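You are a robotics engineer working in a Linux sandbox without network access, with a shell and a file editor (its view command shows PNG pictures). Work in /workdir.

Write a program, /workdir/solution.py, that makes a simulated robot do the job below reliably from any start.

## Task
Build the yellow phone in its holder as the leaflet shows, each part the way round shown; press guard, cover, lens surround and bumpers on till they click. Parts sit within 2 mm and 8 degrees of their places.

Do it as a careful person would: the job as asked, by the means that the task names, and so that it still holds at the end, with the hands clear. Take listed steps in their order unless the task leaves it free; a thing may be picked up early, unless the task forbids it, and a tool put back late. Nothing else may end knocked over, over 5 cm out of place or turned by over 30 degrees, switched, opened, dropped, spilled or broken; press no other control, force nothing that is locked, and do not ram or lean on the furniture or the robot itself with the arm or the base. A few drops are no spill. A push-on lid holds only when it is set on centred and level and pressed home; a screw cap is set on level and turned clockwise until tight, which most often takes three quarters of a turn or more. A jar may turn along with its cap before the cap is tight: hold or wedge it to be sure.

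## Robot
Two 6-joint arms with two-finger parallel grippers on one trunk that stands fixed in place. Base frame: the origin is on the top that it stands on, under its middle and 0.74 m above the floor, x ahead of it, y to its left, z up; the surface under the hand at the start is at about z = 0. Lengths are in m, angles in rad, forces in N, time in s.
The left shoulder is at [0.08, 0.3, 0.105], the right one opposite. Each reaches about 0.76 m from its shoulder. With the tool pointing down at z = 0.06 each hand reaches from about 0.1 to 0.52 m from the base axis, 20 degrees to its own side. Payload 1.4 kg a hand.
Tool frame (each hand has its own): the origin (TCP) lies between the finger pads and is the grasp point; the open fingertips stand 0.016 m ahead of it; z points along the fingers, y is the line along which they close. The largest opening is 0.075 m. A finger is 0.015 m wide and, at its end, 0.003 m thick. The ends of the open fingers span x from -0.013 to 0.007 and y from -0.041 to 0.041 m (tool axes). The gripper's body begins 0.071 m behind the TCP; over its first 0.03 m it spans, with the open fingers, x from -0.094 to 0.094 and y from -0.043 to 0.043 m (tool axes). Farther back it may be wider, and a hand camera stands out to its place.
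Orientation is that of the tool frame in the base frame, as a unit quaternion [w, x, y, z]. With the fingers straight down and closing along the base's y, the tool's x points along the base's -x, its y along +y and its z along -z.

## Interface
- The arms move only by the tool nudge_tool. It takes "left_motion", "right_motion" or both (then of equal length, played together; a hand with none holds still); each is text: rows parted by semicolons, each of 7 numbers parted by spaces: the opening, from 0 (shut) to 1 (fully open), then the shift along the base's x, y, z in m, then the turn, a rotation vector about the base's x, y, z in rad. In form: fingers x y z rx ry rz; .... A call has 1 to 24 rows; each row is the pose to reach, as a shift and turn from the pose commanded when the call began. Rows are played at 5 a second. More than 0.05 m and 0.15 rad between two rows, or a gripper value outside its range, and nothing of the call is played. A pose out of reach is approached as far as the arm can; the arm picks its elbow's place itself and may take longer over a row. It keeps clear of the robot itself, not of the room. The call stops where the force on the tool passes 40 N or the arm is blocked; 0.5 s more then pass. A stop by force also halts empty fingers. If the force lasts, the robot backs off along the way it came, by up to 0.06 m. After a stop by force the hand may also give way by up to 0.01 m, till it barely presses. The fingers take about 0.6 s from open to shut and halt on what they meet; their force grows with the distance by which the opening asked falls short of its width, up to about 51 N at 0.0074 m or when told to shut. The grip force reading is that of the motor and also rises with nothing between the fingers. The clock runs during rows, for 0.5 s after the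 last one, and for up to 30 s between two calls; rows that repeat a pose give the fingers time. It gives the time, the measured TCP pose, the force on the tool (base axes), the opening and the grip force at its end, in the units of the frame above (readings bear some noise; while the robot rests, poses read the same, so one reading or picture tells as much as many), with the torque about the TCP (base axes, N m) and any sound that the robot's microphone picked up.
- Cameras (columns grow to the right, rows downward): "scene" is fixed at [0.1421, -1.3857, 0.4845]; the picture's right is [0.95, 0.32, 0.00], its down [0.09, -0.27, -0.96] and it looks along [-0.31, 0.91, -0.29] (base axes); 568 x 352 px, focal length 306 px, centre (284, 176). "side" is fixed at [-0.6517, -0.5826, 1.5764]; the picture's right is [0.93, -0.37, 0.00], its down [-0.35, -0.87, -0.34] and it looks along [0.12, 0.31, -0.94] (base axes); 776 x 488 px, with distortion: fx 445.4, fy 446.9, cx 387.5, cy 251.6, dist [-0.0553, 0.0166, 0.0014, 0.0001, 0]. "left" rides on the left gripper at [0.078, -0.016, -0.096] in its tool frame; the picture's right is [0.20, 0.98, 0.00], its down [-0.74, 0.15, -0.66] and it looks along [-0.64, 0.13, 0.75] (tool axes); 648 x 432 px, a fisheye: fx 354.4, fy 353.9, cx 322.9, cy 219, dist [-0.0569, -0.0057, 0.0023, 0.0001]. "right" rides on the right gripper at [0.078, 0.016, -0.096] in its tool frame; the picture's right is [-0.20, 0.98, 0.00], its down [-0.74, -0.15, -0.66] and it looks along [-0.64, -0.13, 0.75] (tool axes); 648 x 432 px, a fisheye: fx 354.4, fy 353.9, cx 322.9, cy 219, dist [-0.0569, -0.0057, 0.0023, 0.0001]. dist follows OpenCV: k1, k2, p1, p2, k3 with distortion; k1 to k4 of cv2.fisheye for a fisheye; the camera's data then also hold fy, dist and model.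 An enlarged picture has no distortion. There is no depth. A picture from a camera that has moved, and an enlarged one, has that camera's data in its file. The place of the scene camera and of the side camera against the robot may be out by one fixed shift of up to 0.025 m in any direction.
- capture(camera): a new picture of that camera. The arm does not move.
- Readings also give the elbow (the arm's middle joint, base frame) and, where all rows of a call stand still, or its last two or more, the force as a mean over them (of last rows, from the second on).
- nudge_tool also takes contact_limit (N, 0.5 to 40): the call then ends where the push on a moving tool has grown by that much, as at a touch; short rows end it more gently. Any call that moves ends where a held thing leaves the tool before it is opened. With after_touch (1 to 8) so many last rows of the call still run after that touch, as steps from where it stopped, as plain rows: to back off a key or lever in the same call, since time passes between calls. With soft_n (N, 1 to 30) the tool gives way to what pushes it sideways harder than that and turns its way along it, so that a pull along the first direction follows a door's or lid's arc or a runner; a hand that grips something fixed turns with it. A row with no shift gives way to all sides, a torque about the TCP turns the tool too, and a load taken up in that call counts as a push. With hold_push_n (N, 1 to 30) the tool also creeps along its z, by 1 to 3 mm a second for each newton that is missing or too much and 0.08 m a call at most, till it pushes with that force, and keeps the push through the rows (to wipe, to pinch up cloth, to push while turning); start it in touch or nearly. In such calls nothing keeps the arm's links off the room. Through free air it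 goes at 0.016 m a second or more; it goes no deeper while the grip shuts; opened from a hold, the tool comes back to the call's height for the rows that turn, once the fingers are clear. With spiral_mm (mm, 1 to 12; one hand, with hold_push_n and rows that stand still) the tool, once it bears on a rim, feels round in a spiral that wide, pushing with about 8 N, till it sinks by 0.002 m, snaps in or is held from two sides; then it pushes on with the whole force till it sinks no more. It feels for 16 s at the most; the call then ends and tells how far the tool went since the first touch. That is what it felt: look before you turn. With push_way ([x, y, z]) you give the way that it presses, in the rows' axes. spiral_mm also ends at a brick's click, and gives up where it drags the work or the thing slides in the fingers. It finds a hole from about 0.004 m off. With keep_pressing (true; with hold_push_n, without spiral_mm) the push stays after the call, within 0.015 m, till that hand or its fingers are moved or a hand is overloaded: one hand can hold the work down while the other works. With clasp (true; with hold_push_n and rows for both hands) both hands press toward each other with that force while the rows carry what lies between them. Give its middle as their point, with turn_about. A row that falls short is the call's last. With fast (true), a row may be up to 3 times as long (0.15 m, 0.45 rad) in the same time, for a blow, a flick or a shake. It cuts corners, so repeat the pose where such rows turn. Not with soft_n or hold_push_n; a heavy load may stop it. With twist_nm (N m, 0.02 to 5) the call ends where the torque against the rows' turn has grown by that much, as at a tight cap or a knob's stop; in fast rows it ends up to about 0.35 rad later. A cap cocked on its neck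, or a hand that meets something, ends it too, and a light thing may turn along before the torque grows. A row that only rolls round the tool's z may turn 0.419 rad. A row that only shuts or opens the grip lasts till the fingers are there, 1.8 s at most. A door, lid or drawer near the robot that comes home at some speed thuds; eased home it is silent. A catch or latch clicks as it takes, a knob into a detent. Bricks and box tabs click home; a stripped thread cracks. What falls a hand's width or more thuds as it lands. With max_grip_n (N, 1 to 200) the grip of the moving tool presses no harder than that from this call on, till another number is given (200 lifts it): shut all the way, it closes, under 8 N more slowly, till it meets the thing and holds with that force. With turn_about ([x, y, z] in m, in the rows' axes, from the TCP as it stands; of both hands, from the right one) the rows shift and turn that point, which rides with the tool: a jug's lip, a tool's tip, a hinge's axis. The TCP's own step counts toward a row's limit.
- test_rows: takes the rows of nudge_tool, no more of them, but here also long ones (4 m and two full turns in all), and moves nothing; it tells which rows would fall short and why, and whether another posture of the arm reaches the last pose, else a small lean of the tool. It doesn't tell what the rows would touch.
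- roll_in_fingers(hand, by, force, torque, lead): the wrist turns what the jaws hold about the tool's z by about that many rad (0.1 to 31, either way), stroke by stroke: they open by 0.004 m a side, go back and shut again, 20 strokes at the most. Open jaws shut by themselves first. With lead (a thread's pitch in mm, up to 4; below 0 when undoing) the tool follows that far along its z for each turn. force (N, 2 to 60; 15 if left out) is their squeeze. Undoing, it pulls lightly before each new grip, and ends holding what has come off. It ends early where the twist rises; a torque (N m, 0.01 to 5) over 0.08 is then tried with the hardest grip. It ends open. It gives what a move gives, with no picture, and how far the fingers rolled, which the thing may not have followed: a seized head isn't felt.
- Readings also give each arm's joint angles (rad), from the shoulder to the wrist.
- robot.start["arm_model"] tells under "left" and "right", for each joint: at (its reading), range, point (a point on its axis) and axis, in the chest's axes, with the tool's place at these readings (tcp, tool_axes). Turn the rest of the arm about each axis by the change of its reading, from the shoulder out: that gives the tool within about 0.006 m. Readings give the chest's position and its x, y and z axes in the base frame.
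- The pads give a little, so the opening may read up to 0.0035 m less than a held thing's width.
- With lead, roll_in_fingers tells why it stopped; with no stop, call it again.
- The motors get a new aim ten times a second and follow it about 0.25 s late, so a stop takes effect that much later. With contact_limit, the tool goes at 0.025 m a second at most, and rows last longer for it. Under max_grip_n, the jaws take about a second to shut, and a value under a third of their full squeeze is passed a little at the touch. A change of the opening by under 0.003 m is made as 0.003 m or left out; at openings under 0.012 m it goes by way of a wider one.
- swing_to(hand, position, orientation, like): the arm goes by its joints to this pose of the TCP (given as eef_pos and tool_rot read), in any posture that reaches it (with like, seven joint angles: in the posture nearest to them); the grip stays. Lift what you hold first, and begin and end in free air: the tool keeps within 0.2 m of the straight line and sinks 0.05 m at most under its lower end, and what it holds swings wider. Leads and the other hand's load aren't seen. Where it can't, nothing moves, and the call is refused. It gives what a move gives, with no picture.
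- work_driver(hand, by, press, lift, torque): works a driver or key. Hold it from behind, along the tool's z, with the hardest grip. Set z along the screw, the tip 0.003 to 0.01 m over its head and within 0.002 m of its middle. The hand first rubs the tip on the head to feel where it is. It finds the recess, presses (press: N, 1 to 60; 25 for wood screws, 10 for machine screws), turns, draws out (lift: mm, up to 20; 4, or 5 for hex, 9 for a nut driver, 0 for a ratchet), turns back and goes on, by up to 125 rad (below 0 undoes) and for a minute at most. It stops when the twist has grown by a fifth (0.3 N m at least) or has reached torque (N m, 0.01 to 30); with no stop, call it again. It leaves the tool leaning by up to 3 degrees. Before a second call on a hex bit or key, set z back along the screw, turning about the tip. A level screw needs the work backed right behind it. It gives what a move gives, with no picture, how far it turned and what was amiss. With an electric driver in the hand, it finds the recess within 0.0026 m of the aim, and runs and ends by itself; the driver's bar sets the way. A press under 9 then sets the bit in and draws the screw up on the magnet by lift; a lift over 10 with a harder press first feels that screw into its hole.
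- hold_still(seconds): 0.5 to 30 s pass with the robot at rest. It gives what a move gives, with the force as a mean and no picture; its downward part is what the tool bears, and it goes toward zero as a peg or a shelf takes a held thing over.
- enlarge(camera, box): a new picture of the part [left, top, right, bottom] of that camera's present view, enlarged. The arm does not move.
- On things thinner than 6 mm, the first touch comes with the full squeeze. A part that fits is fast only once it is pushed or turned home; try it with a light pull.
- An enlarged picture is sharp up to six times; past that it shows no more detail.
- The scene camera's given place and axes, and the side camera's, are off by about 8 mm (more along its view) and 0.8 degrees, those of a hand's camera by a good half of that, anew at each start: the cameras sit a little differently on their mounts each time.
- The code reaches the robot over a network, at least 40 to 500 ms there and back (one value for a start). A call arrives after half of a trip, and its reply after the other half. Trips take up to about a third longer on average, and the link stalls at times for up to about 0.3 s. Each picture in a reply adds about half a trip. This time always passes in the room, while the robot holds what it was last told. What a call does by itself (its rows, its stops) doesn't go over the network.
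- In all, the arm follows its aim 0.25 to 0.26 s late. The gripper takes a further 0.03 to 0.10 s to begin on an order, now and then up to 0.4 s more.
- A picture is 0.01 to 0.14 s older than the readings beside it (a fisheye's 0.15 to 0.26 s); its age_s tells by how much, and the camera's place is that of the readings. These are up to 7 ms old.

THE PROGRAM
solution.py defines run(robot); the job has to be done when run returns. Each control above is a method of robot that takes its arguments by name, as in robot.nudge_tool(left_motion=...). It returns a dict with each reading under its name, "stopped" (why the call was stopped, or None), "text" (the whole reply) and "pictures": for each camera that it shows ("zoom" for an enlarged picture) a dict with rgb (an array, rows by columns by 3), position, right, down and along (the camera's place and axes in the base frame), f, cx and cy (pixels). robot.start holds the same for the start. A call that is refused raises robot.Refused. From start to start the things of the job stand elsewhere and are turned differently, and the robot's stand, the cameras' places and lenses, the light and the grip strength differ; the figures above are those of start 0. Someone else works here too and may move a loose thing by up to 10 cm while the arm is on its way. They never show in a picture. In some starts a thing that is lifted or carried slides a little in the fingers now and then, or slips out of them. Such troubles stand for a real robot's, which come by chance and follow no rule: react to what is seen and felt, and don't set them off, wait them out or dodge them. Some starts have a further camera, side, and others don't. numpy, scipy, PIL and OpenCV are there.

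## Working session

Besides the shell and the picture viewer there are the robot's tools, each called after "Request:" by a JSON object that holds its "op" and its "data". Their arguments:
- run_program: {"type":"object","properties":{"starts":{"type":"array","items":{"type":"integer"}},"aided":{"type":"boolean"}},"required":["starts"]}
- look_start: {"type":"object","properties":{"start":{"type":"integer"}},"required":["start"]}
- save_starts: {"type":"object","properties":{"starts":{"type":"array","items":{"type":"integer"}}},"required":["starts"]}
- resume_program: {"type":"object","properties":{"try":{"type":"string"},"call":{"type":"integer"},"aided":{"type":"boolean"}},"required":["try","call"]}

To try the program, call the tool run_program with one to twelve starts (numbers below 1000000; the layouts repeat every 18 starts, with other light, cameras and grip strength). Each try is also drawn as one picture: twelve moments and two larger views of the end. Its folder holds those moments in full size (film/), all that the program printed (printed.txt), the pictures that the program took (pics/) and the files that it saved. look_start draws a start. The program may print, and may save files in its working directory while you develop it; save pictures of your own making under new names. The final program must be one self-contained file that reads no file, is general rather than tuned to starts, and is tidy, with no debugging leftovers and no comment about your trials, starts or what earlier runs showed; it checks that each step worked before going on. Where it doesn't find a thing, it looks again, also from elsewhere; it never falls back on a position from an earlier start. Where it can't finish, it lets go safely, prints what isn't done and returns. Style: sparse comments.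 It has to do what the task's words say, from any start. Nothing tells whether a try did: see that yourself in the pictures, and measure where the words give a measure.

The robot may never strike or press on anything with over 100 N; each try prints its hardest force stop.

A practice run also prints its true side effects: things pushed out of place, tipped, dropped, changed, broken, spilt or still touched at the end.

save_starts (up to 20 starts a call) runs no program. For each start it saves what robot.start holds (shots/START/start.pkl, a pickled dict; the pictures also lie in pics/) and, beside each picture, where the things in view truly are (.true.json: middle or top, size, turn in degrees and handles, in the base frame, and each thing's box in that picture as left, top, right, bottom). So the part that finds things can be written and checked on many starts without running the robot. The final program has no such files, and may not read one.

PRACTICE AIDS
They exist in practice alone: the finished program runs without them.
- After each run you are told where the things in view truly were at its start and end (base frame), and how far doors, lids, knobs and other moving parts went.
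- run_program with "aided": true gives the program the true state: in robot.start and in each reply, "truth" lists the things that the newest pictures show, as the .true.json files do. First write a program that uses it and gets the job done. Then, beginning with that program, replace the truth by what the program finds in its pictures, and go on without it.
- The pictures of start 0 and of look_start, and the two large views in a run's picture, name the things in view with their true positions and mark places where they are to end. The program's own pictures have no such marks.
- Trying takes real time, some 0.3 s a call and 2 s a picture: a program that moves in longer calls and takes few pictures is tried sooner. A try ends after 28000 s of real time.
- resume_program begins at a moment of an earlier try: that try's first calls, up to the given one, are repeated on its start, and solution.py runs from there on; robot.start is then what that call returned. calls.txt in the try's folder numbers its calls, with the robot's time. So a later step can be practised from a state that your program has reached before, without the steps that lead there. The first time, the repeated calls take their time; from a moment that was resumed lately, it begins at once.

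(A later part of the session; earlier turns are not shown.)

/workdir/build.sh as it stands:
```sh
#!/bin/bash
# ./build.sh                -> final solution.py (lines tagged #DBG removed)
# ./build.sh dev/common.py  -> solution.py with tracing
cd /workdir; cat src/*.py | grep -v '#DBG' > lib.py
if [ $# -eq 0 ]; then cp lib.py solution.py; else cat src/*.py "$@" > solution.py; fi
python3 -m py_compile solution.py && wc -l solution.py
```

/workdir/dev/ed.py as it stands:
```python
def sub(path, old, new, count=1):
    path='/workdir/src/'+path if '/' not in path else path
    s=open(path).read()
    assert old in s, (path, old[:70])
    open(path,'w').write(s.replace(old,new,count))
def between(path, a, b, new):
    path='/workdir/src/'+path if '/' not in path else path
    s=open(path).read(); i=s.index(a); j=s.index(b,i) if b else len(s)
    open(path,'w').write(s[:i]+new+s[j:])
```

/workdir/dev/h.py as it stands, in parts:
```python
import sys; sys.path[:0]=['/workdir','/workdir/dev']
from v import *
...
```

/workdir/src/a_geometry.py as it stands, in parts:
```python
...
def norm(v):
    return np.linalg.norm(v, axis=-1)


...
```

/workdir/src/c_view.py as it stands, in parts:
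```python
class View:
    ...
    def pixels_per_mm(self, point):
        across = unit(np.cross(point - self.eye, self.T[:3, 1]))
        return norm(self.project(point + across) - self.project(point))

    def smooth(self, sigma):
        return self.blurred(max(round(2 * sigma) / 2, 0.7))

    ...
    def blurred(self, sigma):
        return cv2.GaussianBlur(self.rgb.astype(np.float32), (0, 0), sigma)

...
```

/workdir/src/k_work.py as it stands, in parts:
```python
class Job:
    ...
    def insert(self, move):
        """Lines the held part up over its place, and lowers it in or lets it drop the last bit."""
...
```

Request:
{"op": "run_program", "data": {"starts": [14,16,6,15,3,5,7,8]}}

```text
start 14: the program crashed; ended at 133 s after 91 calls; force stops 0; side effects: none; picture: runs/022_start14/film.png
truly, at the start (base frame, m): large camera module middle [0.398, 0.255, 0.004], turned 67.0 degrees; blue camera module middle [0.467, 0.218, 0.013], turned -49.0 degrees; selfie camera module middle [0.481, 0.011, 0.012], turned 93.0 degrees; black loudspeaker middle [0.5, -0.158, 0.008], turned -160.0 degrees; green port board middle [0.315, -0.18, 0.018], turned -90.0 degrees; green logic board middle [0.4, 0.125, 0.018], turned -90.0 degrees; orange-banded battery middle [0.415, -0.15, 0.013], turned -90.0 degrees; white board guard middle [0.4, 0.195, 0.018], turned -90.0 degrees; ribbed back cover middle [0.43, -0.01, 0.019], turned -90.0 degrees; silver lens surround middle [0.415, -0.225, 0.018], turned -90.0 degrees; orange corner bumper middle [0.268, 0.099, 0.012], turned -47.0 degrees; orange corner bumper middle [0.248, -0.281, 0.003], turned 94.0 degrees; orange corner bumper middle [0.269, -0.315, 0.003], turned -25.0 degrees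; yellow polishing cloth middle [0.408, -0.439, 0.016], its own corners [[0.403, -0.442, 0.001], [0.362, -0.531, 0.002], [0.423, -0.547, 0.009], [0.488, -0.322, 0.003]], 36% lying open; purple screen cloth middle [0.417, 0.458, 0.014], its own corners [[0.31, 0.502, 0.009], [0.326, 0.479, 0.001], [0.496, 0.434, 0.001], [0.491, 0.54, 0.001]], 36% lying open; grey work board middle [0.37, -0.275, -0.156], turned -90.0 degrees
truly, at the end (base frame, m): large camera module middle [0.398, 0.255, 0.004], turned 67.0 degrees; selfie camera module middle [0.481, 0.011, 0.012], turned 93.0 degrees; red earpiece middle [0.163, -0.04, 0.003], turned 110.0 degrees; vibration motor middle [0.227, 0.005, 0.012], turned 127.0 degrees; black loudspeaker middle [0.5, -0.158, 0.008], turned -160.0 degrees; green port board middle [0.315, -0.18, 0.018], turned -90.0 degrees; green logic board middle [0.4, 0.125, 0.018], turned -90.0 degrees; orange-banded battery middle [0.415, -0.15, 0.013], turned -90.0 degrees; white board guard middle [0.4, 0.195, 0.018], turned -90.0 degrees; ribbed back cover middle [0.43, -0.01, 0.019], turned -90.0 degrees; silver lens surround middle [0.415, -0.225, 0.018], turned -90.0 degrees; orange corner bumper middle [0.268, 0.099, 0.012], turned -47.0 degrees; orange corner bumper middle [0.248, -0.281, 0.003], turned 94.0 degrees; orange corner bumper middle [0.185, -0.132, 0.012], turned 34.0 degrees; orange corner bumper middle [0.269, -0.315, 0.003], turned -25.0 degrees; purple screen cloth middle [0.417, 0.458, 0.014], its own corners [[0.31, 0.502, 0.009], [0.326, 0.479, 0.001], [0.496, 0.434, 0.001], [0.491, 0.54, 0.001]], 36% lying open
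Traceback (most recent call last):
  File "solution.py", line 2064, in run
    _run(robot)
    ~~~~^^^^^^^
  File "solution.py", line 2016, in run
    job.survey()
    ~~~~~~~~~~^^
  File "solution.py", line 1688, in survey
    foot = find_leaflet([view for _, _, view in views])
  File "solution.py", line 1360, in find_leaflet
    colours, points, seen = view.from_above((225, 0, LEAFLET_FOOT), (110, 640), 1.0)
                            ~~~~~~~~~~~~~~~^^^^^^^^^^^^^^^^^^^^^^^^^^^^^^^^^^^^^^^^^
  File "solution.py", line 294, in from_above
    image = self.smooth(0.4 * mm * self.pixels_per_mm(np.asarray(middle, float)))
  File "solution.py", line 284, in smooth
    return self.blurred(max(round(2 * sigma) / 2, 0.7))
           ~~~~~~~~~~~~^^^^^^^^^^^^^^^^^^^^^^^^^^^^^^^^
  File "solution.py", line 288, in blurred
    return cv2.GaussianBlur(self.rgb.astype(np.float32), (0, 0), sigma)
           ~~~~~~~~~~~~~~~~^^^^^^^^^^^^^^^^^^^^^^^^^^^^^^^^^^^^^^^^^^^^
cv2.error: std::bad_alloc

start 16: the program crashed; ended at 148 s after 98 calls; force stops 0; side effects: none; picture: runs/022_start16/film.png
truly, at the start (base frame, m): large camera module middle [0.544, -0.142, 0.01], turned -59.0 degrees; blue camera module middle [0.562, -0.109, 0.004], turned 168.0 degrees; selfie camera module middle [0.514, 0.109, 0.012], turned 18.0 degrees; vibration motor middle [0.296, -0.212, 0.012], turned -147.0 degrees; black loudspeaker middle [0.414, -0.301, 0.013], turned 48.0 degrees; green port board middle [0.365, -0.28, 0.018], turned -90.0 degrees; green logic board middle [0.45, 0.025, 0.018], turned -90.0 degrees; orange-banded battery middle [0.496, -0.272, 0.013], turned 180.0 degrees; white board guard middle [0.45, 0.095, 0.018], turned -90.0 degrees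; ribbed back cover middle [0.48, -0.11, 0.019], turned -90.0 degrees; silver lens surround middle [0.465, -0.325, 0.018], turned -90.0 degrees; orange corner bumper middle [0.235, -0.261, 0.012], turned -32.0 degrees; orange corner bumper middle [0.261, -0.234, 0.012], turned -132.0 degrees; purple screen cloth middle [0.467, 0.358, 0.014], its own corners [[0.36, 0.402, 0.009], [0.376, 0.379, 0.001], [0.546, 0.334, 0.001], [0.541, 0.44, 0.001]], 36% lying open; yellow phone frame middle [0.37, -0.11, 0.016], turned -90.0 degrees; blue work board middle [0.38, -0.11, 0.009], turned -90.0 degrees
truly, at the end (base frame, m): large camera module middle [0.544, -0.142, 0.01], turned -59.0 degrees; blue camera module middle [0.562, -0.109, 0.004], turned 168.0 degrees; red earpiece middle [0.228, -0.172, 0.012], turned -135.0 degrees; vibration motor middle [0.296, -0.212, 0.012], turned -147.0 degrees; black loudspeaker middle [0.414, -0.301, 0.013], turned 48.0 degrees; green port board middle [0.365, -0.28, 0.018], turned -90.0 degrees; green logic board middle [0.45, 0.025, 0.018], turned -90.0 degrees; orange-banded battery middle [0.496, -0.272, 0.013], turned 180.0 degrees; white board guard middle [0.45, 0.095, 0.018], turned -90.0 degrees; ribbed back cover middle [0.48, -0.11, 0.019], turned -90.0 degrees; silver lens surround middle [0.465, -0.325, 0.018], turned -90.0 degrees; orange corner bumper middle [0.127, 0.072, 0.003], turned -75.0 degrees; orange corner bumper middle [0.138, -0.241, 0.003], turned -56.0 degrees; orange corner bumper middle [0.235, -0.261, 0.012], turned -32.0 degrees; orange corner bumper middle [0.261, -0.234, 0.012], turned -132.0 degrees; yellow phone frame middle [0.37, -0.11, 0.016], turned -90.0 degrees
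Traceback (most recent call last):
  File "solution.py", line 2064, in run
    _run(robot)
    ~~~~^^^^^^^
  File "solution.py", line 2016, in run
    job.survey()
    ~~~~~~~~~~^^
  File "solution.py", line 1688, in survey
    foot = find_leaflet([view for _, _, view in views])
  File "solution.py", line 1360, in find_leaflet
    colours, points, seen = view.from_above((225, 0, LEAFLET_FOOT), (110, 640), 1.0)
                            ~~~~~~~~~~~~~~~^^^^^^^^^^^^^^^^^^^^^^^^^^^^^^^^^^^^^^^^^
  File "solution.py", line 294, in from_above
    image = self.smooth(0.4 * mm * self.pixels_per_mm(np.asarray(middle, float)))
  File "solution.py", line 284, in smooth
    return self.blurred(max(round(2 * sigma) / 2, 0.7))
           ~~~~~~~~~~~~^^^^^^^^^^^^^^^^^^^^^^^^^^^^^^^^
  File "solution.py", line 288, in blurred
    return cv2.GaussianBlur(self.rgb.astype(np.float32), (0, 0), sigma)
           ~~~~~~~~~~~~~~~~^^^^^^^^^^^^^^^^^^^^^^^^^^^^^^^^^^^^^^^^^^^^
cv2.error: std::bad_alloc

start 6: the program crashed; ended at 116 s after 94 calls; force stops 0; side effects: none; picture: runs/022_start6/film.png
truly, at the start (base frame, m): large camera module middle [0.569, 0.222, 0.004], turned 28.0 degrees; blue camera module middle [0.42, 0.248, 0.006], turned -152.0 degrees; selfie camera module middle [0.404, 0.085, 0.012], turned -110.0 degrees; black loudspeaker middle [0.527, -0.118, 0.013], turned 109.0 degrees; green port board middle [0.365, -0.18, 0.018], turned -90.0 degrees; green logic board middle [0.45, 0.125, 0.018], turned -90.0 degrees; orange-banded battery middle [0.436, -0.157, 0.013], turned 29.0 degrees; white board guard middle [0.45, 0.195, 0.018], turned -90.0 degrees; ribbed back cover middle [0.48, -0.01, 0.019], turned -90.0 degrees; silver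 lens surround middle [0.465, -0.225, 0.018], turned -90.0 degrees; orange corner bumper middle [0.25, -0.25, 0.012], turned 106.0 degrees; yellow polishing cloth middle [0.458, -0.439, 0.016], its own corners [[0.453, -0.442, 0.001], [0.412, -0.531, 0.002], [0.473, -0.547, 0.009], [0.538, -0.322, 0.003]], 36% lying open; purple screen cloth middle [0.467, 0.458, 0.014], its own corners [[0.36, 0.502, 0.009], [0.376, 0.479, 0.001], [0.546, 0.434, 0.001], [0.541, 0.54, 0.001]], 36% lying open; grey work board middle [0.42, -0.275, -0.156], turned -90.0 degrees; yellow phone frame middle [0.37, -0.01, 0.016], turned -90.0 degrees; blue work board middle [0.38, -0.01, 0.009], turned -90.0 degrees
truly, at the end (base frame, m): selfie camera module middle [0.404, 0.085, 0.012], turned -110.0 degrees; red earpiece middle [0.183, 0.038, 0.003], turned 146.0 degrees; vibration motor middle [0.242, -0.118, 0.012], turned -26.0 degrees; black loudspeaker middle [0.527, -0.118, 0.013], turned 109.0 degrees; green port board middle [0.365, -0.18, 0.018], turned -90.0 degrees; green logic board middle [0.45, 0.125, 0.018], turned -90.0 degrees; orange-banded battery middle [0.436, -0.157, 0.013], turned 29.0 degrees; white board guard middle [0.45, 0.195, 0.018], turned -90.0 degrees; ribbed back cover middle [0.48, -0.01, 0.019], turned -90.0 degrees; silver lens surround middle [0.465, -0.225, 0.018], turned -90.0 degrees; orange corner bumper middle [0.277, 0.034, 0.012], turned -38.0 degrees; orange corner bumper middle [0.25, -0.25, 0.012], turned 106.0 degrees; orange corner bumper middle [0.207, -0.178, 0.003], turned 81.0 degrees; orange corner bumper middle [0.149, -0.238, 0.003], turned 110.0 degrees; yellow phone frame middle [0.37, -0.01, 0.016], turned -90.0 degrees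; purple screen cloth middle [0.467, 0.458, 0.014], its own corners [[0.36, 0.502, 0.009], [0.376, 0.479, 0.001], [0.546, 0.434, 0.001], [0.541, 0.54, 0.001]], 36% lying open
Traceback (most recent call last):
  File "solution.py", line 2064, in run
    _run(robot)
    ~~~~^^^^^^^
  File "solution.py", line 2016, in run
    job.survey()
    ~~~~~~~~~~^^
  File "solution.py", line 1688, in survey
    foot = find_leaflet([view for _, _, view in views])
  File "solution.py", line 1360, in find_leaflet
    colours, points, seen = view.from_above((225, 0, LEAFLET_FOOT), (110, 640), 1.0)
                            ~~~~~~~~~~~~~~~^^^^^^^^^^^^^^^^^^^^^^^^^^^^^^^^^^^^^^^^^
  File "solution.py", line 294, in from_above
    image = self.smooth(0.4 * mm * self.pixels_per_mm(np.asarray(middle, float)))
  File "solution.py", line 284, in smooth
    return self.blurred(max(round(2 * sigma) / 2, 0.7))
           ~~~~~~~~~~~~^^^^^^^^^^^^^^^^^^^^^^^^^^^^^^^^
  File "solution.py", line 288, in blurred
    return cv2.GaussianBlur(self.rgb.astype(np.float32), (0, 0), sigma)
           ~~~~~~~~~~~~~~~~^^^^^^^^^^^^^^^^^^^^^^^^^^^^^^^^^^^^^^^^^^^^
cv2.error: std::bad_alloc

start 15: the program crashed; ended at 115 s after 98 calls; force stops 0; side effects: none; picture: runs/022_start15/film.png
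truly, at the start (base frame, m): large camera module middle [0.512, 0.241, 0.013], turned 150.0 degrees; blue camera module middle [0.378, 0.345, 0.006], turned -7.0 degrees; selfie camera module middle [0.501, 0.321, 0.012], turned 63.0 degrees; black loudspeaker middle [0.436, -0.078, 0.013], turned -162.0 degrees; green port board middle [0.365, -0.08, 0.018], turned -90.0 degrees; green logic board middle [0.45, 0.225, 0.018], turned -90.0 degrees; orange-banded battery middle [0.522, -0.054, 0.013], turned -167.0 degrees; white board guard middle [0.45, 0.295, 0.018], turned -90.0 degrees; ribbed back cover middle [0.48, 0.09, 0.019], turned -90.0 degrees; silver lens surround middle [0.465, -0.125, 0.018], turned -90.0 degrees; orange corner bumper middle [0.293, 0.102, 0.012], turned -60.0 degrees; orange corner bumper middle [0.321, -0.036, 0.012], turned -117.0 degrees; orange corner bumper middle [0.321, -0.19, 0.003], turned 115.0 degrees; orange corner bumper middle [0.224, -0.203, 0.003], turned -145.0 degrees; yellow polishing cloth middle [0.458, -0.339, 0.016], its own corners [[0.453, -0.342, 0.001], [0.412, -0.431, 0.002], [0.473, -0.447, 0.009], [0.538, -0.222, 0.003]], 36% lying open; yellow phone frame middle [0.37, 0.09, 0.016], turned -90.0 degrees
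truly, at the end (base frame, m): large camera module middle [0.512, 0.241, 0.013], turned 150.0 degrees; red earpiece middle [0.184, 0.143, 0.003], turned 57.0 degrees; vibration motor middle [0.213, 0.019, 0.003], turned -67.0 degrees; black loudspeaker middle [0.436, -0.078, 0.013], turned -162.0 degrees; green port board middle [0.365, -0.08, 0.018], turned -90.0 degrees; green logic board middle [0.45, 0.225, 0.018], turned -90.0 degrees; orange-banded battery middle [0.522, -0.054, 0.013], turned -167.0 degrees; white board guard middle [0.45, 0.295, 0.018], turned -90.0 degrees; ribbed back cover middle [0.48, 0.09, 0.019], turned -90.0 degrees; silver lens surround middle [0.465, -0.125, 0.018], turned -90.0 degrees; orange corner bumper middle [0.293, 0.102, 0.012], turned -60.0 degrees; orange corner bumper middle [0.321, -0.036, 0.012], turned -117.0 degrees; orange corner bumper middle [0.321, -0.19, 0.003], turned 115.0 degrees; orange corner bumper middle [0.224, -0.203, 0.003], turned -145.0 degrees; purple screen cloth middle [0.467, 0.558, 0.014], its own corners [[0.36, 0.602, 0.009], [0.376, 0.579, 0.001], [0.546, 0.534, 0.001], [0.541, 0.64, 0.001]], 36% lying open; yellow phone frame middle [0.37, 0.09, 0.016], turned -90.0 degrees
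Traceback (most recent call last):
  File "solution.py", line 2064, in run
    _run(robot)
    ~~~~^^^^^^^
  File "solution.py", line 2016, in run
    job.survey()
    ~~~~~~~~~~^^
  File "solution.py", line 1688, in survey
    foot = find_leaflet([view for _, _, view in views])
  File "solution.py", line 1360, in find_leaflet
    colours, points, seen = view.from_above((225, 0, LEAFLET_FOOT), (110, 640), 1.0)
                            ~~~~~~~~~~~~~~~^^^^^^^^^^^^^^^^^^^^^^^^^^^^^^^^^^^^^^^^^
  File "solution.py", line 294, in from_above
    image = self.smooth(0.4 * mm * self.pixels_per_mm(np.asarray(middle, float)))
  File "solution.py", line 284, in smooth
    return self.blurred(max(round(2 * sigma) / 2, 0.7))
           ~~~~~~~~~~~~^^^^^^^^^^^^^^^^^^^^^^^^^^^^^^^^
  File "solution.py", line 288, in blurred
    return cv2.GaussianBlur(self.rgb.astype(np.float32), (0, 0), sigma)
           ~~~~~~~~~~~~~~~~^^^^^^^^^^^^^^^^^^^^^^^^^^^^^^^^^^^^^^^^^^^^
cv2.error: std::bad_alloc

start 3: the program crashed; ended at 645 s after 318 calls; force stops 0; side effects: none; picture: runs/022_start3/film.png
truly, at the start (base frame, m): large camera module middle [0.36, 0.065, 0.013], turned -90.0 degrees; blue camera module middle [0.464, 0.228, 0.004], turned 72.0 degrees; selfie camera module middle [0.505, 0.081, 0.012], turned 88.0 degrees; vibration motor middle [0.335, 0.04, 0.012], turned 90.0 degrees; black loudspeaker middle [0.525, -0.153, 0.013], turned -158.0 degrees; green port board middle [0.365, -0.23, 0.018], turned -90.0 degrees; green logic board middle [0.45, 0.075, 0.018], turned -90.0 degrees; orange-banded battery middle [0.465, -0.2, 0.013], turned -90.0 degrees; white board guard middle [0.45, 0.145, 0.018], turned -90.0 degrees; ribbed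 back cover middle [0.48, -0.06, 0.019], turned -90.0 degrees; silver lens surround middle [0.465, -0.275, 0.018], turned -90.0 degrees; orange corner bumper middle [0.331, -0.227, 0.012], turned 164.0 degrees; orange corner bumper middle [0.268, -0.319, 0.003], turned 122.0 degrees; orange corner bumper middle [0.306, -0.36, 0.003], turned 13.0 degrees; purple screen cloth middle [0.467, 0.408, 0.014], its own corners [[0.36, 0.452, 0.009], [0.376, 0.429, 0.001], [0.546, 0.384, 0.001], [0.541, 0.49, 0.001]], 36% lying open; yellow polishing cloth middle [0.458, -0.489, 0.016], its own corners [[0.453, -0.492, 0.001], [0.412, -0.581, 0.002], [0.473, -0.597, 0.009], [0.538, -0.372, 0.003]], 36% lying open
truly, at the end (base frame, m): large camera module middle [0.376, -0.003, 0.017], turned -179.0 degrees; blue camera module middle [0.36, -0.003, 0.017], turned -89.0 degrees; selfie camera module middle [0.505, 0.081, 0.012], turned 88.0 degrees; red earpiece middle [0.347, -0.003, 0.016], turned -90.0 degrees; vibration motor middle [0.335, 0.04, 0.012], turned 90.0 degrees; black loudspeaker middle [0.525, -0.153, 0.013], turned -158.0 degrees; green port board middle [0.365, -0.23, 0.018], turned -90.0 degrees; green logic board middle [0.37, -0.025, 0.015], turned -89.0 degrees; orange-banded battery middle [0.465, -0.2, 0.013], turned -90.0 degrees; white board guard middle [0.45, 0.145, 0.018], turned -90.0 degrees; ribbed back cover middle [0.48, -0.06, 0.019], turned -90.0 degrees; silver lens surround middle [0.465, -0.275, 0.018], turned -90.0 degrees; orange corner bumper middle [0.331, -0.227, 0.012], turned 164.0 degrees; yellow phone frame middle [0.37, -0.06, 0.016], turned -90.0 degrees; blue work board middle [0.38, -0.06, 0.009], turned -90.0 degrees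; purple screen cloth middle [0.467, 0.408, 0.014], its own corners [[0.36, 0.452, 0.009], [0.376, 0.429, 0.001], [0.546, 0.384, 0.001], [0.541, 0.49, 0.001]], 36% lying open
earpiece: it slipped out of the fingers
Traceback (most recent call last):
  File "solution.py", line 2064, in run
    _run(robot)
    ~~~~^^^^^^^
  File "solution.py", line 2018, in run
    job.install(*steps[0])
    ~~~~~~~~~~~^^^^^^^^^^^
  File "solution.py", line 1962, in install
    self.search(kind, near)
    ~~~~~~~~~~~^^^^^^^^^^^^
  File "solution.py", line 1701, in search
    points = np.unique(tiles(self.arms[0]) + tiles(self.arms[1]), axis=0) + (30, 50, 0) * (np.array(len(self.refuted) % 3) - 1)
             ~~~~~~~~~~~~~~~~~~~~~~~~~~~~~~~~~~~~~~~~~~~~~~~~~~~~~~~~~~~~~^~~~~~~~~~~~~~~~~~~~~~~~~~~~~~~~~~~~~~~~~~~~~~~~~~~~~
ValueError: operands could not be broadcast together with shapes (23,3) (0,)

start 5: the program ran to its end; ended at 2378 s after 1070 calls; force stops 0; side effects: none; picture: runs/022_start5/film.png
truly, at the start (base frame, m): large camera module middle [0.426, 0.083, 0.013], turned -142.0 degrees; blue camera module middle [0.488, 0.162, 0.013], turned 93.0 degrees; selfie camera module middle [0.441, 0.234, 0.012], turned 107.0 degrees; vibration motor middle [0.291, 0.087, 0.012], turned -156.0 degrees; black loudspeaker middle [0.526, -0.193, 0.013], turned -130.0 degrees; green port board middle [0.365, -0.18, 0.018], turned -90.0 degrees; green logic board middle [0.45, 0.125, 0.018], turned -90.0 degrees; orange-banded battery middle [0.416, -0.165, 0.013], turned -84.0 degrees; white board guard middle [0.45, 0.195, 0.018], turned -90.0 degrees; ribbed back cover middle [0.48, -0.01, 0.019], turned -90.0 degrees; silver lens surround middle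 [0.465, -0.225, 0.018], turned -90.0 degrees; orange corner bumper middle [0.321, 0.14, 0.012], turned -48.0 degrees; orange corner bumper middle [0.277, -0.274, 0.003], turned -162.0 degrees; orange corner bumper middle [0.307, -0.144, 0.012], turned 16.0 degrees; yellow polishing cloth middle [0.458, -0.439, 0.016], its own corners [[0.453, -0.442, 0.001], [0.412, -0.531, 0.002], [0.473, -0.547, 0.009], [0.538, -0.322, 0.003]], 36% lying open; purple screen cloth middle [0.467, 0.458, 0.014], its own corners [[0.36, 0.502, 0.009], [0.376, 0.479, 0.001], [0.546, 0.434, 0.001], [0.541, 0.54, 0.001]], 36% lying open
truly, at the end (base frame, m): large camera module middle [0.377, 0.047, 0.017], turned 90.0 degrees; blue camera module middle [0.361, 0.047, 0.017], turned -90.0 degrees; red earpiece middle [0.348, 0.047, 0.016], turned -89.0 degrees; vibration motor middle [0.351, -0.063, 0.016], turned -90.0 degrees; black loudspeaker middle [0.39, -0.064, 0.017], turned -90.0 degrees; green port board middle [0.37, -0.064, 0.015], turned -90.0 degrees; green logic board middle [0.37, 0.024, 0.015], turned -90.0 degrees; orange-banded battery middle [0.371, -0.021, 0.017], turned -90.0 degrees; white board guard middle [0.37, 0.024, 0.019], turned -90.0 degrees; ribbed back cover middle [0.37, -0.01, 0.024], turned -90.0 degrees; silver lens surround middle [0.37, 0.047, 0.027], turned 90.0 degrees; orange corner bumper middle [0.394, 0.05, 0.028], turned 122.0 degrees; orange corner bumper middle [0.346, -0.07, 0.028], turned -64.0 degrees; orange corner bumper middle [0.346, 0.05, 0.028], turned -163.0 degrees; orange corner bumper middle [0.394, -0.07, 0.028], turned -120.0 degrees; yellow polishing cloth middle [0.458, -0.439, 0.016], its own corners [[0.453, -0.442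, 0.001], [0.412, -0.531, 0.002], [0.473, -0.547, 0.009], [0.538, -0.322, 0.003]], 36% lying open

start 7: the program crashed; ended at 154 s after 95 calls; force stops 0; side effects: none; picture: runs/022_start7/film.png
truly, at the start (base frame, m): large camera module middle [0.457, 0.186, 0.013], turned 172.0 degrees; selfie camera module middle [0.434, 0.091, 0.012], turned -7.0 degrees; red earpiece middle [0.23, 0.171, 0.012], turned 143.0 degrees; vibration motor middle [0.291, 0.072, 0.012], turned -98.0 degrees; black loudspeaker middle [0.411, -0.102, 0.013], turned 129.0 degrees; green port board middle [0.365, -0.08, 0.018], turned -90.0 degrees; green logic board middle [0.45, 0.225, 0.018], turned -90.0 degrees; orange-banded battery middle [0.465, -0.05, 0.013], turned -90.0 degrees; white board guard middle [0.45, 0.295, 0.018], turned -90.0 degrees; ribbed back cover middle [0.48, 0.09, 0.019], turned -90.0 degrees; silver lens surround middle [0.465, -0.125, 0.018], turned -90.0 degrees; orange corner bumper middle [0.327, -0.071, 0.012], turned 14.0 degrees; orange corner bumper middle [0.311, -0.113, 0.012], turned -95.0 degrees; orange corner bumper middle [0.312, -0.24, 0.003], turned -75.0 degrees; yellow polishing cloth middle [0.458, -0.339, 0.016], its own corners [[0.453, -0.342, 0.001], [0.412, -0.431, 0.002], [0.473, -0.447, 0.009], [0.538, -0.222, 0.003]], 36% lying open; yellow phone frame middle [0.37, 0.09, 0.016], turned -90.0 degrees
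truly, at the end (base frame, m): large camera module middle [0.457, 0.186, 0.013], turned 172.0 degrees; blue camera module middle [0.507, 0.209, 0.013], turned 171.0 degrees; selfie camera module middle [0.434, 0.091, 0.012], turned -7.0 degrees; red earpiece middle [0.23, 0.171, 0.012], turned 143.0 degrees; vibration motor middle [0.291, 0.072, 0.012], turned -98.0 degrees; black loudspeaker middle [0.411, -0.102, 0.013], turned 129.0 degrees; green port board middle [0.365, -0.08, 0.018], turned -90.0 degrees; green logic board middle [0.45, 0.225, 0.018], turned -90.0 degrees; orange-banded battery middle [0.465, -0.05, 0.013], turned -90.0 degrees; white board guard middle [0.45, 0.295, 0.018], turned -90.0 degrees; ribbed back cover middle [0.48, 0.09, 0.019], turned -90.0 degrees; silver lens surround middle [0.465, -0.125, 0.018], turned -90.0 degrees; orange corner bumper middle [0.327, -0.071, 0.012], turned 14.0 degrees; orange corner bumper middle [0.206, -0.078, 0.003], turned 27.0 degrees; orange corner bumper middle [0.311, -0.113, 0.012], turned -95.0 degrees; orange corner bumper middle [0.312, -0.24, 0.003], turned -75.0 degrees
Traceback (most recent call last):
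  File "solution.py", line 2064, in run
    _run(robot)
    ~~~~^^^^^^^
  File "solution.py", line 2016, in run
    job.survey()
    ~~~~~~~~~~^^
  File "solution.py", line 1688, in survey
    foot = find_leaflet([view for _, _, view in views])
  File "solution.py", line 1360, in find_leaflet
    colours, points, seen = view.from_above((225, 0, LEAFLET_FOOT), (110, 640), 1.0)
                            ~~~~~~~~~~~~~~~^^^^^^^^^^^^^^^^^^^^^^^^^^^^^^^^^^^^^^^^^
  File "solution.py", line 294, in from_above
    image = self.smooth(0.4 * mm * self.pixels_per_mm(np.asarray(middle, float)))
  File "solution.py", line 284, in smooth
    return self.blurred(max(round(2 * sigma) / 2, 0.7))
           ~~~~~~~~~~~~^^^^^^^^^^^^^^^^^^^^^^^^^^^^^^^^
  File "solution.py", line 288, in blurred
    return cv2.GaussianBlur(self.rgb.astype(np.float32), (0, 0), sigma)
           ~~~~~~~~~~~~~~~~^^^^^^^^^^^^^^^^^^^^^^^^^^^^^^^^^^^^^^^^^^^^
cv2.error: std::bad_alloc

start 8: the program crashed; ended at 1281 s after 527 calls; force stops 0; side effects: none; picture: runs/022_start8/film.png
truly, at the start (base frame, m): large camera module middle [0.5, 0.223, 0.004], turned -166.0 degrees; blue camera module middle [0.506, 0.265, 0.004], turned -30.0 degrees; selfie camera module middle [0.425, 0.324, 0.012], turned -121.0 degrees; black loudspeaker middle [0.315, -0.025, 0.013], turned -90.0 degrees; green port board middle [0.315, -0.08, 0.018], turned -90.0 degrees; green logic board middle [0.4, 0.225, 0.018], turned -90.0 degrees; orange-banded battery middle [0.375, -0.034, 0.013], turned 10.0 degrees; white board guard middle [0.4, 0.295, 0.018], turned -90.0 degrees; ribbed back cover middle [0.43, 0.09, 0.019], turned -90.0 degrees; silver lens surround middle [0.415, -0.125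, 0.018], turned -90.0 degrees; yellow polishing cloth middle [0.408, -0.339, 0.016], its own corners [[0.403, -0.342, 0.001], [0.362, -0.431, 0.002], [0.423, -0.447, 0.009], [0.488, -0.222, 0.003]], 36% lying open; yellow phone frame middle [0.32, 0.09, 0.016], turned -90.0 degrees; blue work board middle [0.33, 0.09, 0.009], turned -90.0 degrees; purple screen cloth middle [0.417, 0.558, 0.014], its own corners [[0.31, 0.602, 0.009], [0.326, 0.579, 0.001], [0.496, 0.534, 0.001], [0.491, 0.64, 0.001]], 36% lying open; phone building leaflet middle [0.625, 0.09, 0.133], turned -90.0 degrees
truly, at the end (base frame, m): large camera module middle [0.327, 0.147, 0.017], turned 90.0 degrees; blue camera module middle [0.311, 0.146, 0.017], turned -180.0 degrees; selfie camera module middle [0.343, 0.146, 0.016], turned -180.0 degrees; red earpiece middle [0.298, 0.147, 0.016], turned 90.0 degrees; vibration motor middle [0.184, 0.035, 0.012], turned 124.0 degrees; black loudspeaker middle [0.315, -0.025, 0.013], turned -90.0 degrees; green port board middle [0.32, 0.035, 0.015], turned -90.0 degrees; green logic board middle [0.321, 0.124, 0.015], turned -90.0 degrees; orange-banded battery middle [0.375, -0.034, 0.013], turned 10.0 degrees; white board guard middle [0.4, 0.295, 0.018], turned -90.0 degrees; ribbed back cover middle [0.43, 0.09, 0.019], turned -90.0 degrees; silver lens surround middle [0.415, -0.125, 0.018], turned -90.0 degrees; orange corner bumper middle [0.24, 0.114, 0.012], turned 149.0 degrees; orange corner bumper middle [0.206, -0.064, 0.012], turned 89.0 degrees; orange corner bumper middle [0.203, -0.034, 0.012], turned -93.0 degrees; yellow phone frame middle [0.32, 0.09, 0.016], turned -90.0 degrees
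port board: the port board did not go home
Traceback (most recent call last):
  File "solution.py", line 2064, in run
    _run(robot)
    ~~~~^^^^^^^
  File "solution.py", line 2018, in run
    job.install(*steps[0])
    ~~~~~~~~~~~^^^^^^^^^^^
  File "solution.py", line 1962, in install
    self.search(kind, near)
    ~~~~~~~~~~~^^^^^^^^^^^^
  File "solution.py", line 1701, in search
    points = np.unique(tiles(self.arms[0]) + tiles(self.arms[1]), axis=0) + (30, 50, 0) * (np.array(len(self.refuted) % 3) - 1)
             ~~~~~~~~~~~~~~~~~~~~~~~~~~~~~~~~~~~~~~~~~~~~~~~~~~~~~~~~~~~~~^~~~~~~~~~~~~~~~~~~~~~~~~~~~~~~~~~~~~~~~~~~~~~~~~~~~~
ValueError: operands could not be broadcast together with shapes (20,3) (0,)
```

```bash
cd /workdir && cat > /tmp/e.py <<'EOF'
import sys; sys.path.insert(0,'/workdir/dev')
from ed import *
sub('c_view.py',"self.blurred(max(round(2 * sigma) / 2, 0.7))","self.blurred(min(max(round(2 * sigma) / 2, 0.7), 8))")
sub('c_view.py',"""        image = self.smooth(0.4 * mm * self.pixels_per_mm(np.asarray(middle, float)))""","""        image = self.smooth(0.4 * mm * self.f[0] / norm(middle - self.eye))""")
sub('k_work.py',"+ (30, 50, 0) * (np.array(len(self.refuted) % 3) - 1)","+ np.array([30, 50, 0]) * (len(self.refuted) % 3 - 1)")
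EOF
python3 /tmp/e.py; ./build.sh dev/common.py; python3 dev/p.py 022 | cut -c1-230
```

```text
2068 solution.py
## 022_start14
 132 Traceback (most recent call last): 132 END real 83 s, cpu 9 s, 262 MB
## 022_start15
 115 Traceback (most recent call last): 115 END real 81 s, cpu 9 s, 248 MB
## 022_start16
 147 Traceback (most recent call last): 147 END real 92 s, cpu 9 s, 275 MB
## 022_start3
150 logic l f c5.2 t8/8 w25 g g h-0.8 m2.4 m1.0 m0.3 m0.3 down12.7/6.1/-0.6 d5.4 L(-0.4 0.2 0.1 t0 y-0) P0:0.2
260 blue l f c1.1 t8/7 w12 g h-1.0 m2.6 m0.6 m0.2 down10.6/4.7/-0.3 d2.6 L(-0.1 0.3 -0.3 t2 y-1) P0:-0.1
354 large l f c3.3 t8/8 w15 g h-0.9 m2.9 m1.5 m0.6 m1.1 m0.7 down10.6/5.0/-0.7 m0.9 down10.6/5.2/0.3 m1.0 down10.6/5.2/-1.6 m0.7 down10.6/5.2/0.3 m0.7 down10.6/5.2/-0.4 m1.0 down10.6/5.2/1.3 m0.6 down10.6/5.3/0.7 d4.4 L(-0.3 0.2 -
572 earpie r f c5.7 t0/0 w10 g h-0.9 m0.4 m0.5 BROKEN !!('it slipped out of the fingers', array([-21.76,  56.19, 645 Traceback (most recent call last): 645 ValueError: operands could not be broadcast together with shapes (23,3) (0
## 022_start5
165 logic l f c4.7 t8/8 w25 g h-0.9 m2.4 m0.3 m0.3 down12.7/4.9/-0.9 d4.1 L(-0.8 -0.0 0.2 t0 y-0) P0:0.3
269 blue l f c0.9 t0/0 w12 g h-0.9 SLIDE0.6/3 m2.5 m1.3 m0.5 m0.4 down10.6/4.7/-0.2 m0.3 down10.6/4.7/-0.2 d1.5 L(0.0 -0.3 -0.2 t1 y0) P0:-0.1
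409 large l f c3.2 t0/0 w15 g h-0.7 m2.2 m1.1 m0.5 m0.5 down10.6/5.3/-0.7 m0.2 down10.6/5.4/-0.7 d4.6 L(-0.3 0.4 -0.1 t0 y0) P0:-0.0
528 earpie l f c5.4 t0/0 w10 g h-0.8 m0.8 m1.1 m0.7 m0.9 m0.3 down12.4/7.7/0.2 d6.9 L(-0.6 0.0 -0.1 t1 y1) P0:-0.3
640 selfie l f c4.5 t0/0 w10 g h-0.8 m0.8 m0.1 m0.6 down10.6/5.7/0.5 m1.1 down10.6/5.8/-1.1 m0.2 down10.6/5.8/0.2 d5.0 L(-0.1 -0.3 -0.0 t1 y0) P0:-0.3
785 port r f c4.3 t0/0 w16 g g h-0.9 m1.6 m1.0 m0.5 m0.3 down10.9/5.0/0.2 d4.3 L(0.3 0.0 0.0 t1 y0) P0:0.2
888 loudsp r f c5.6 t8/8 w16 g g g h-0.6 m4.2 m0.8 m0.3 m0.5 down10.5/5.9/-0.1 m0.4 down10.5/5.9/-0.2 m0.1 down10.5/5.9/0.1 d5.1 L(0.1 -0.3 -0.2 t3 y-1) P0:-0.3
1106 motor r f c1.3 t8/8 w9 g h-1.1 m1.1 m0.6 m0.5 m1.2 down9.2/4.7/0.3 m0.5 down9.2/4.7/0.1 m0.5 down9.2/4.7/0.1 m0.2 down9.2/4.7/-0.7 d2.3 L(0.1 0.1 -0.0 t1 y-1) P0:-0.0
1273 guard l f c2.5 t8/8 w28 g h-1.0 m0.5 m0.7 m0.5 m0.2 down8.8/2.3/0.8 m0.5 down8.8/2.5/-0.2 m0.4 down8.8/2.4/-0.1 d1.6 L(0.0 -0.1 1.0 t0 y-0) SNAP P0:0.0
1408 batter r f c1.5 t0/0 w60 g h-0.8 m0.8 m0.7 m0.2 m0.1 down12.4/4.7/0.4 d2.9 L(-0.1 0.8 0.7 t0 y0) P0:0.0
1518 cover r f c4.7 t24/24 w59 g h-0.7 SLIDE1.6/0 m2.8 m1.3 down4.3/3.6/-0.3 m0.6 down4.3/3.7/0.2 m0.5 down4.3/3.7/-0.3 m0.3 down4.3/3.7/-0.4 d2.9 L(0.3 0.1 0.8 t0 y-0) SNAP P0:0.0
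1649 surrou r r c0.9 t0/0 w34 g g g g h-1.2 SLIDE1.3/0
1752 surrou l f c1.5 t0/0 w19 g g h-1.1 m2.8 m0.8 down4.5/2.8/-0.5 m0.7 down4.5/2.8/0.5 m1.0 down4.5/2.8/0.7 m0.2 down4.5/2.8/-0.1 d0.0 L(0.4 0.1 0.7 t0 y-0) SNAP P0:0.0
1912 bumper l f c1.3 t8/8 w10 g h-2.6 m2.9 m0.7 m1.0 m0.9 m0.7 down5.9/2.8/-0.0 m0.5 down5.9/2.8/0.5 m0.5 down5.9/2.8/-0.2 d0.0 L(0.6 -0.0 0.8 t1 y0) SNAP P0:0.0
2086 bumper r f c1.5 t0/0 w10 g h-2.5 m1.8 m0.5 m0.3 down5.9/2.8/-0.2 d0.0 L(-0.1 0.5 1.0 t1 y0) SNAP P0:0.0
2191 bumper r f c2.8 t8/8 w10 g h-3.1 m1.8 m0.1 down4.5/2.8/-0.5 d0.0 L(-0.4 0.0 1.3 t1 y0) SNAP P0:0.0
2293 bumper r f c1.1 t0/0 w10 g h-2.8 m0.7 m0.1 down4.5/2.8/-1.0 d0.0 L(-0.1 0.1 1.2 t1 y0) SNAP P0:0.0 2378 END real 1514 s, cpu 136 s, 306 MB
## 022_start6
 115 Traceback (most recent call last): 115 END real 79 s, cpu 8 s, 255 MB
## 022_start7
 153 Traceback (most recent call last): 153 END real 93 s, cpu 10 s, 254 MB
## 022_start8
170 logic l f c3.8 t1/0 w25 g g h-0.9 m2.5 m0.2 m0.6 down12.7/5.5/0.3 m0.7 down12.7/5.5/-0.7 m0.3 down12.7/5.5/0.6 d4.7 L(0.5 -0.3 -0.1 t1 y0) P0:0.2
306 blue l f c1.6 t8/7 w12 g h-1.1 SLIDE1.3/5 m2.2 m1.0 m0.4 m2.0 down10.6/4.7/0.1 m0.6 down10.6/4.7/-1.2 m0.8 down10.6/4.7/0.1 m1.4 down10.6/4.7/-1.4 m1.4 down10.6/4.7/0.8 m0.7 down10.6/4.7/-1.2 m0.2 down10.6/4.7/0.3 d1.4 L(0.3 0
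531 large l f c4.7 t24/24 w15 g h-1.0 SLIDE0.8/8 m2.6 m1.4 m0.9 m0.6 m0.3 down10.6/5.7/-0.4 d4.9 L(0.3 0.2 0.1 t1 y-1) P0:0.4
674 earpie l f c8.1 t16/16 w10 g h-0.9 m0.5 m0.7 down12.4/10.1/-0.0 m0.3 down12.4/10.1/0.1 d9.3 L(0.4 -0.7 -0.1 t1 y0) P0:-0.3
770 selfie l f c4.1 t0/0 w10 g h-0.9 SLIDE1.2/2 m2.2 m1.5 m1.5 m1.1 m0.9 down10.6/5.3/1.4 m1.0 m0.2 m0.8 down10.6/5.4/0.9 m0.5 down10.6/5.4/-0.5 m0.7 down10.6/5.4/0.0 m0.4 down10.6/5.4/-0.7 d4.6 L(0.6 -0.3 -0.1 t3 y0) P0:-0.3
1028 port r f c4.9 t0/0 w16 g h-3.1 m0.4 m1.0 m1.3 m1.0 m1.8 down10.9/4.7/2.4 m0.4 m0.9 down10.9/4.7/1.4 m0.0 m0.1 down10.9/4.7/-0.3 d3.4 L(0.1 -0.2 -0.2 t1 y-0) P0:-1.3 L(-1.3 -1.2 0.4 t4 y1) P4:-1.4 L(-0.2 -0.2 0.1 t1 y0) P6:-1.
```

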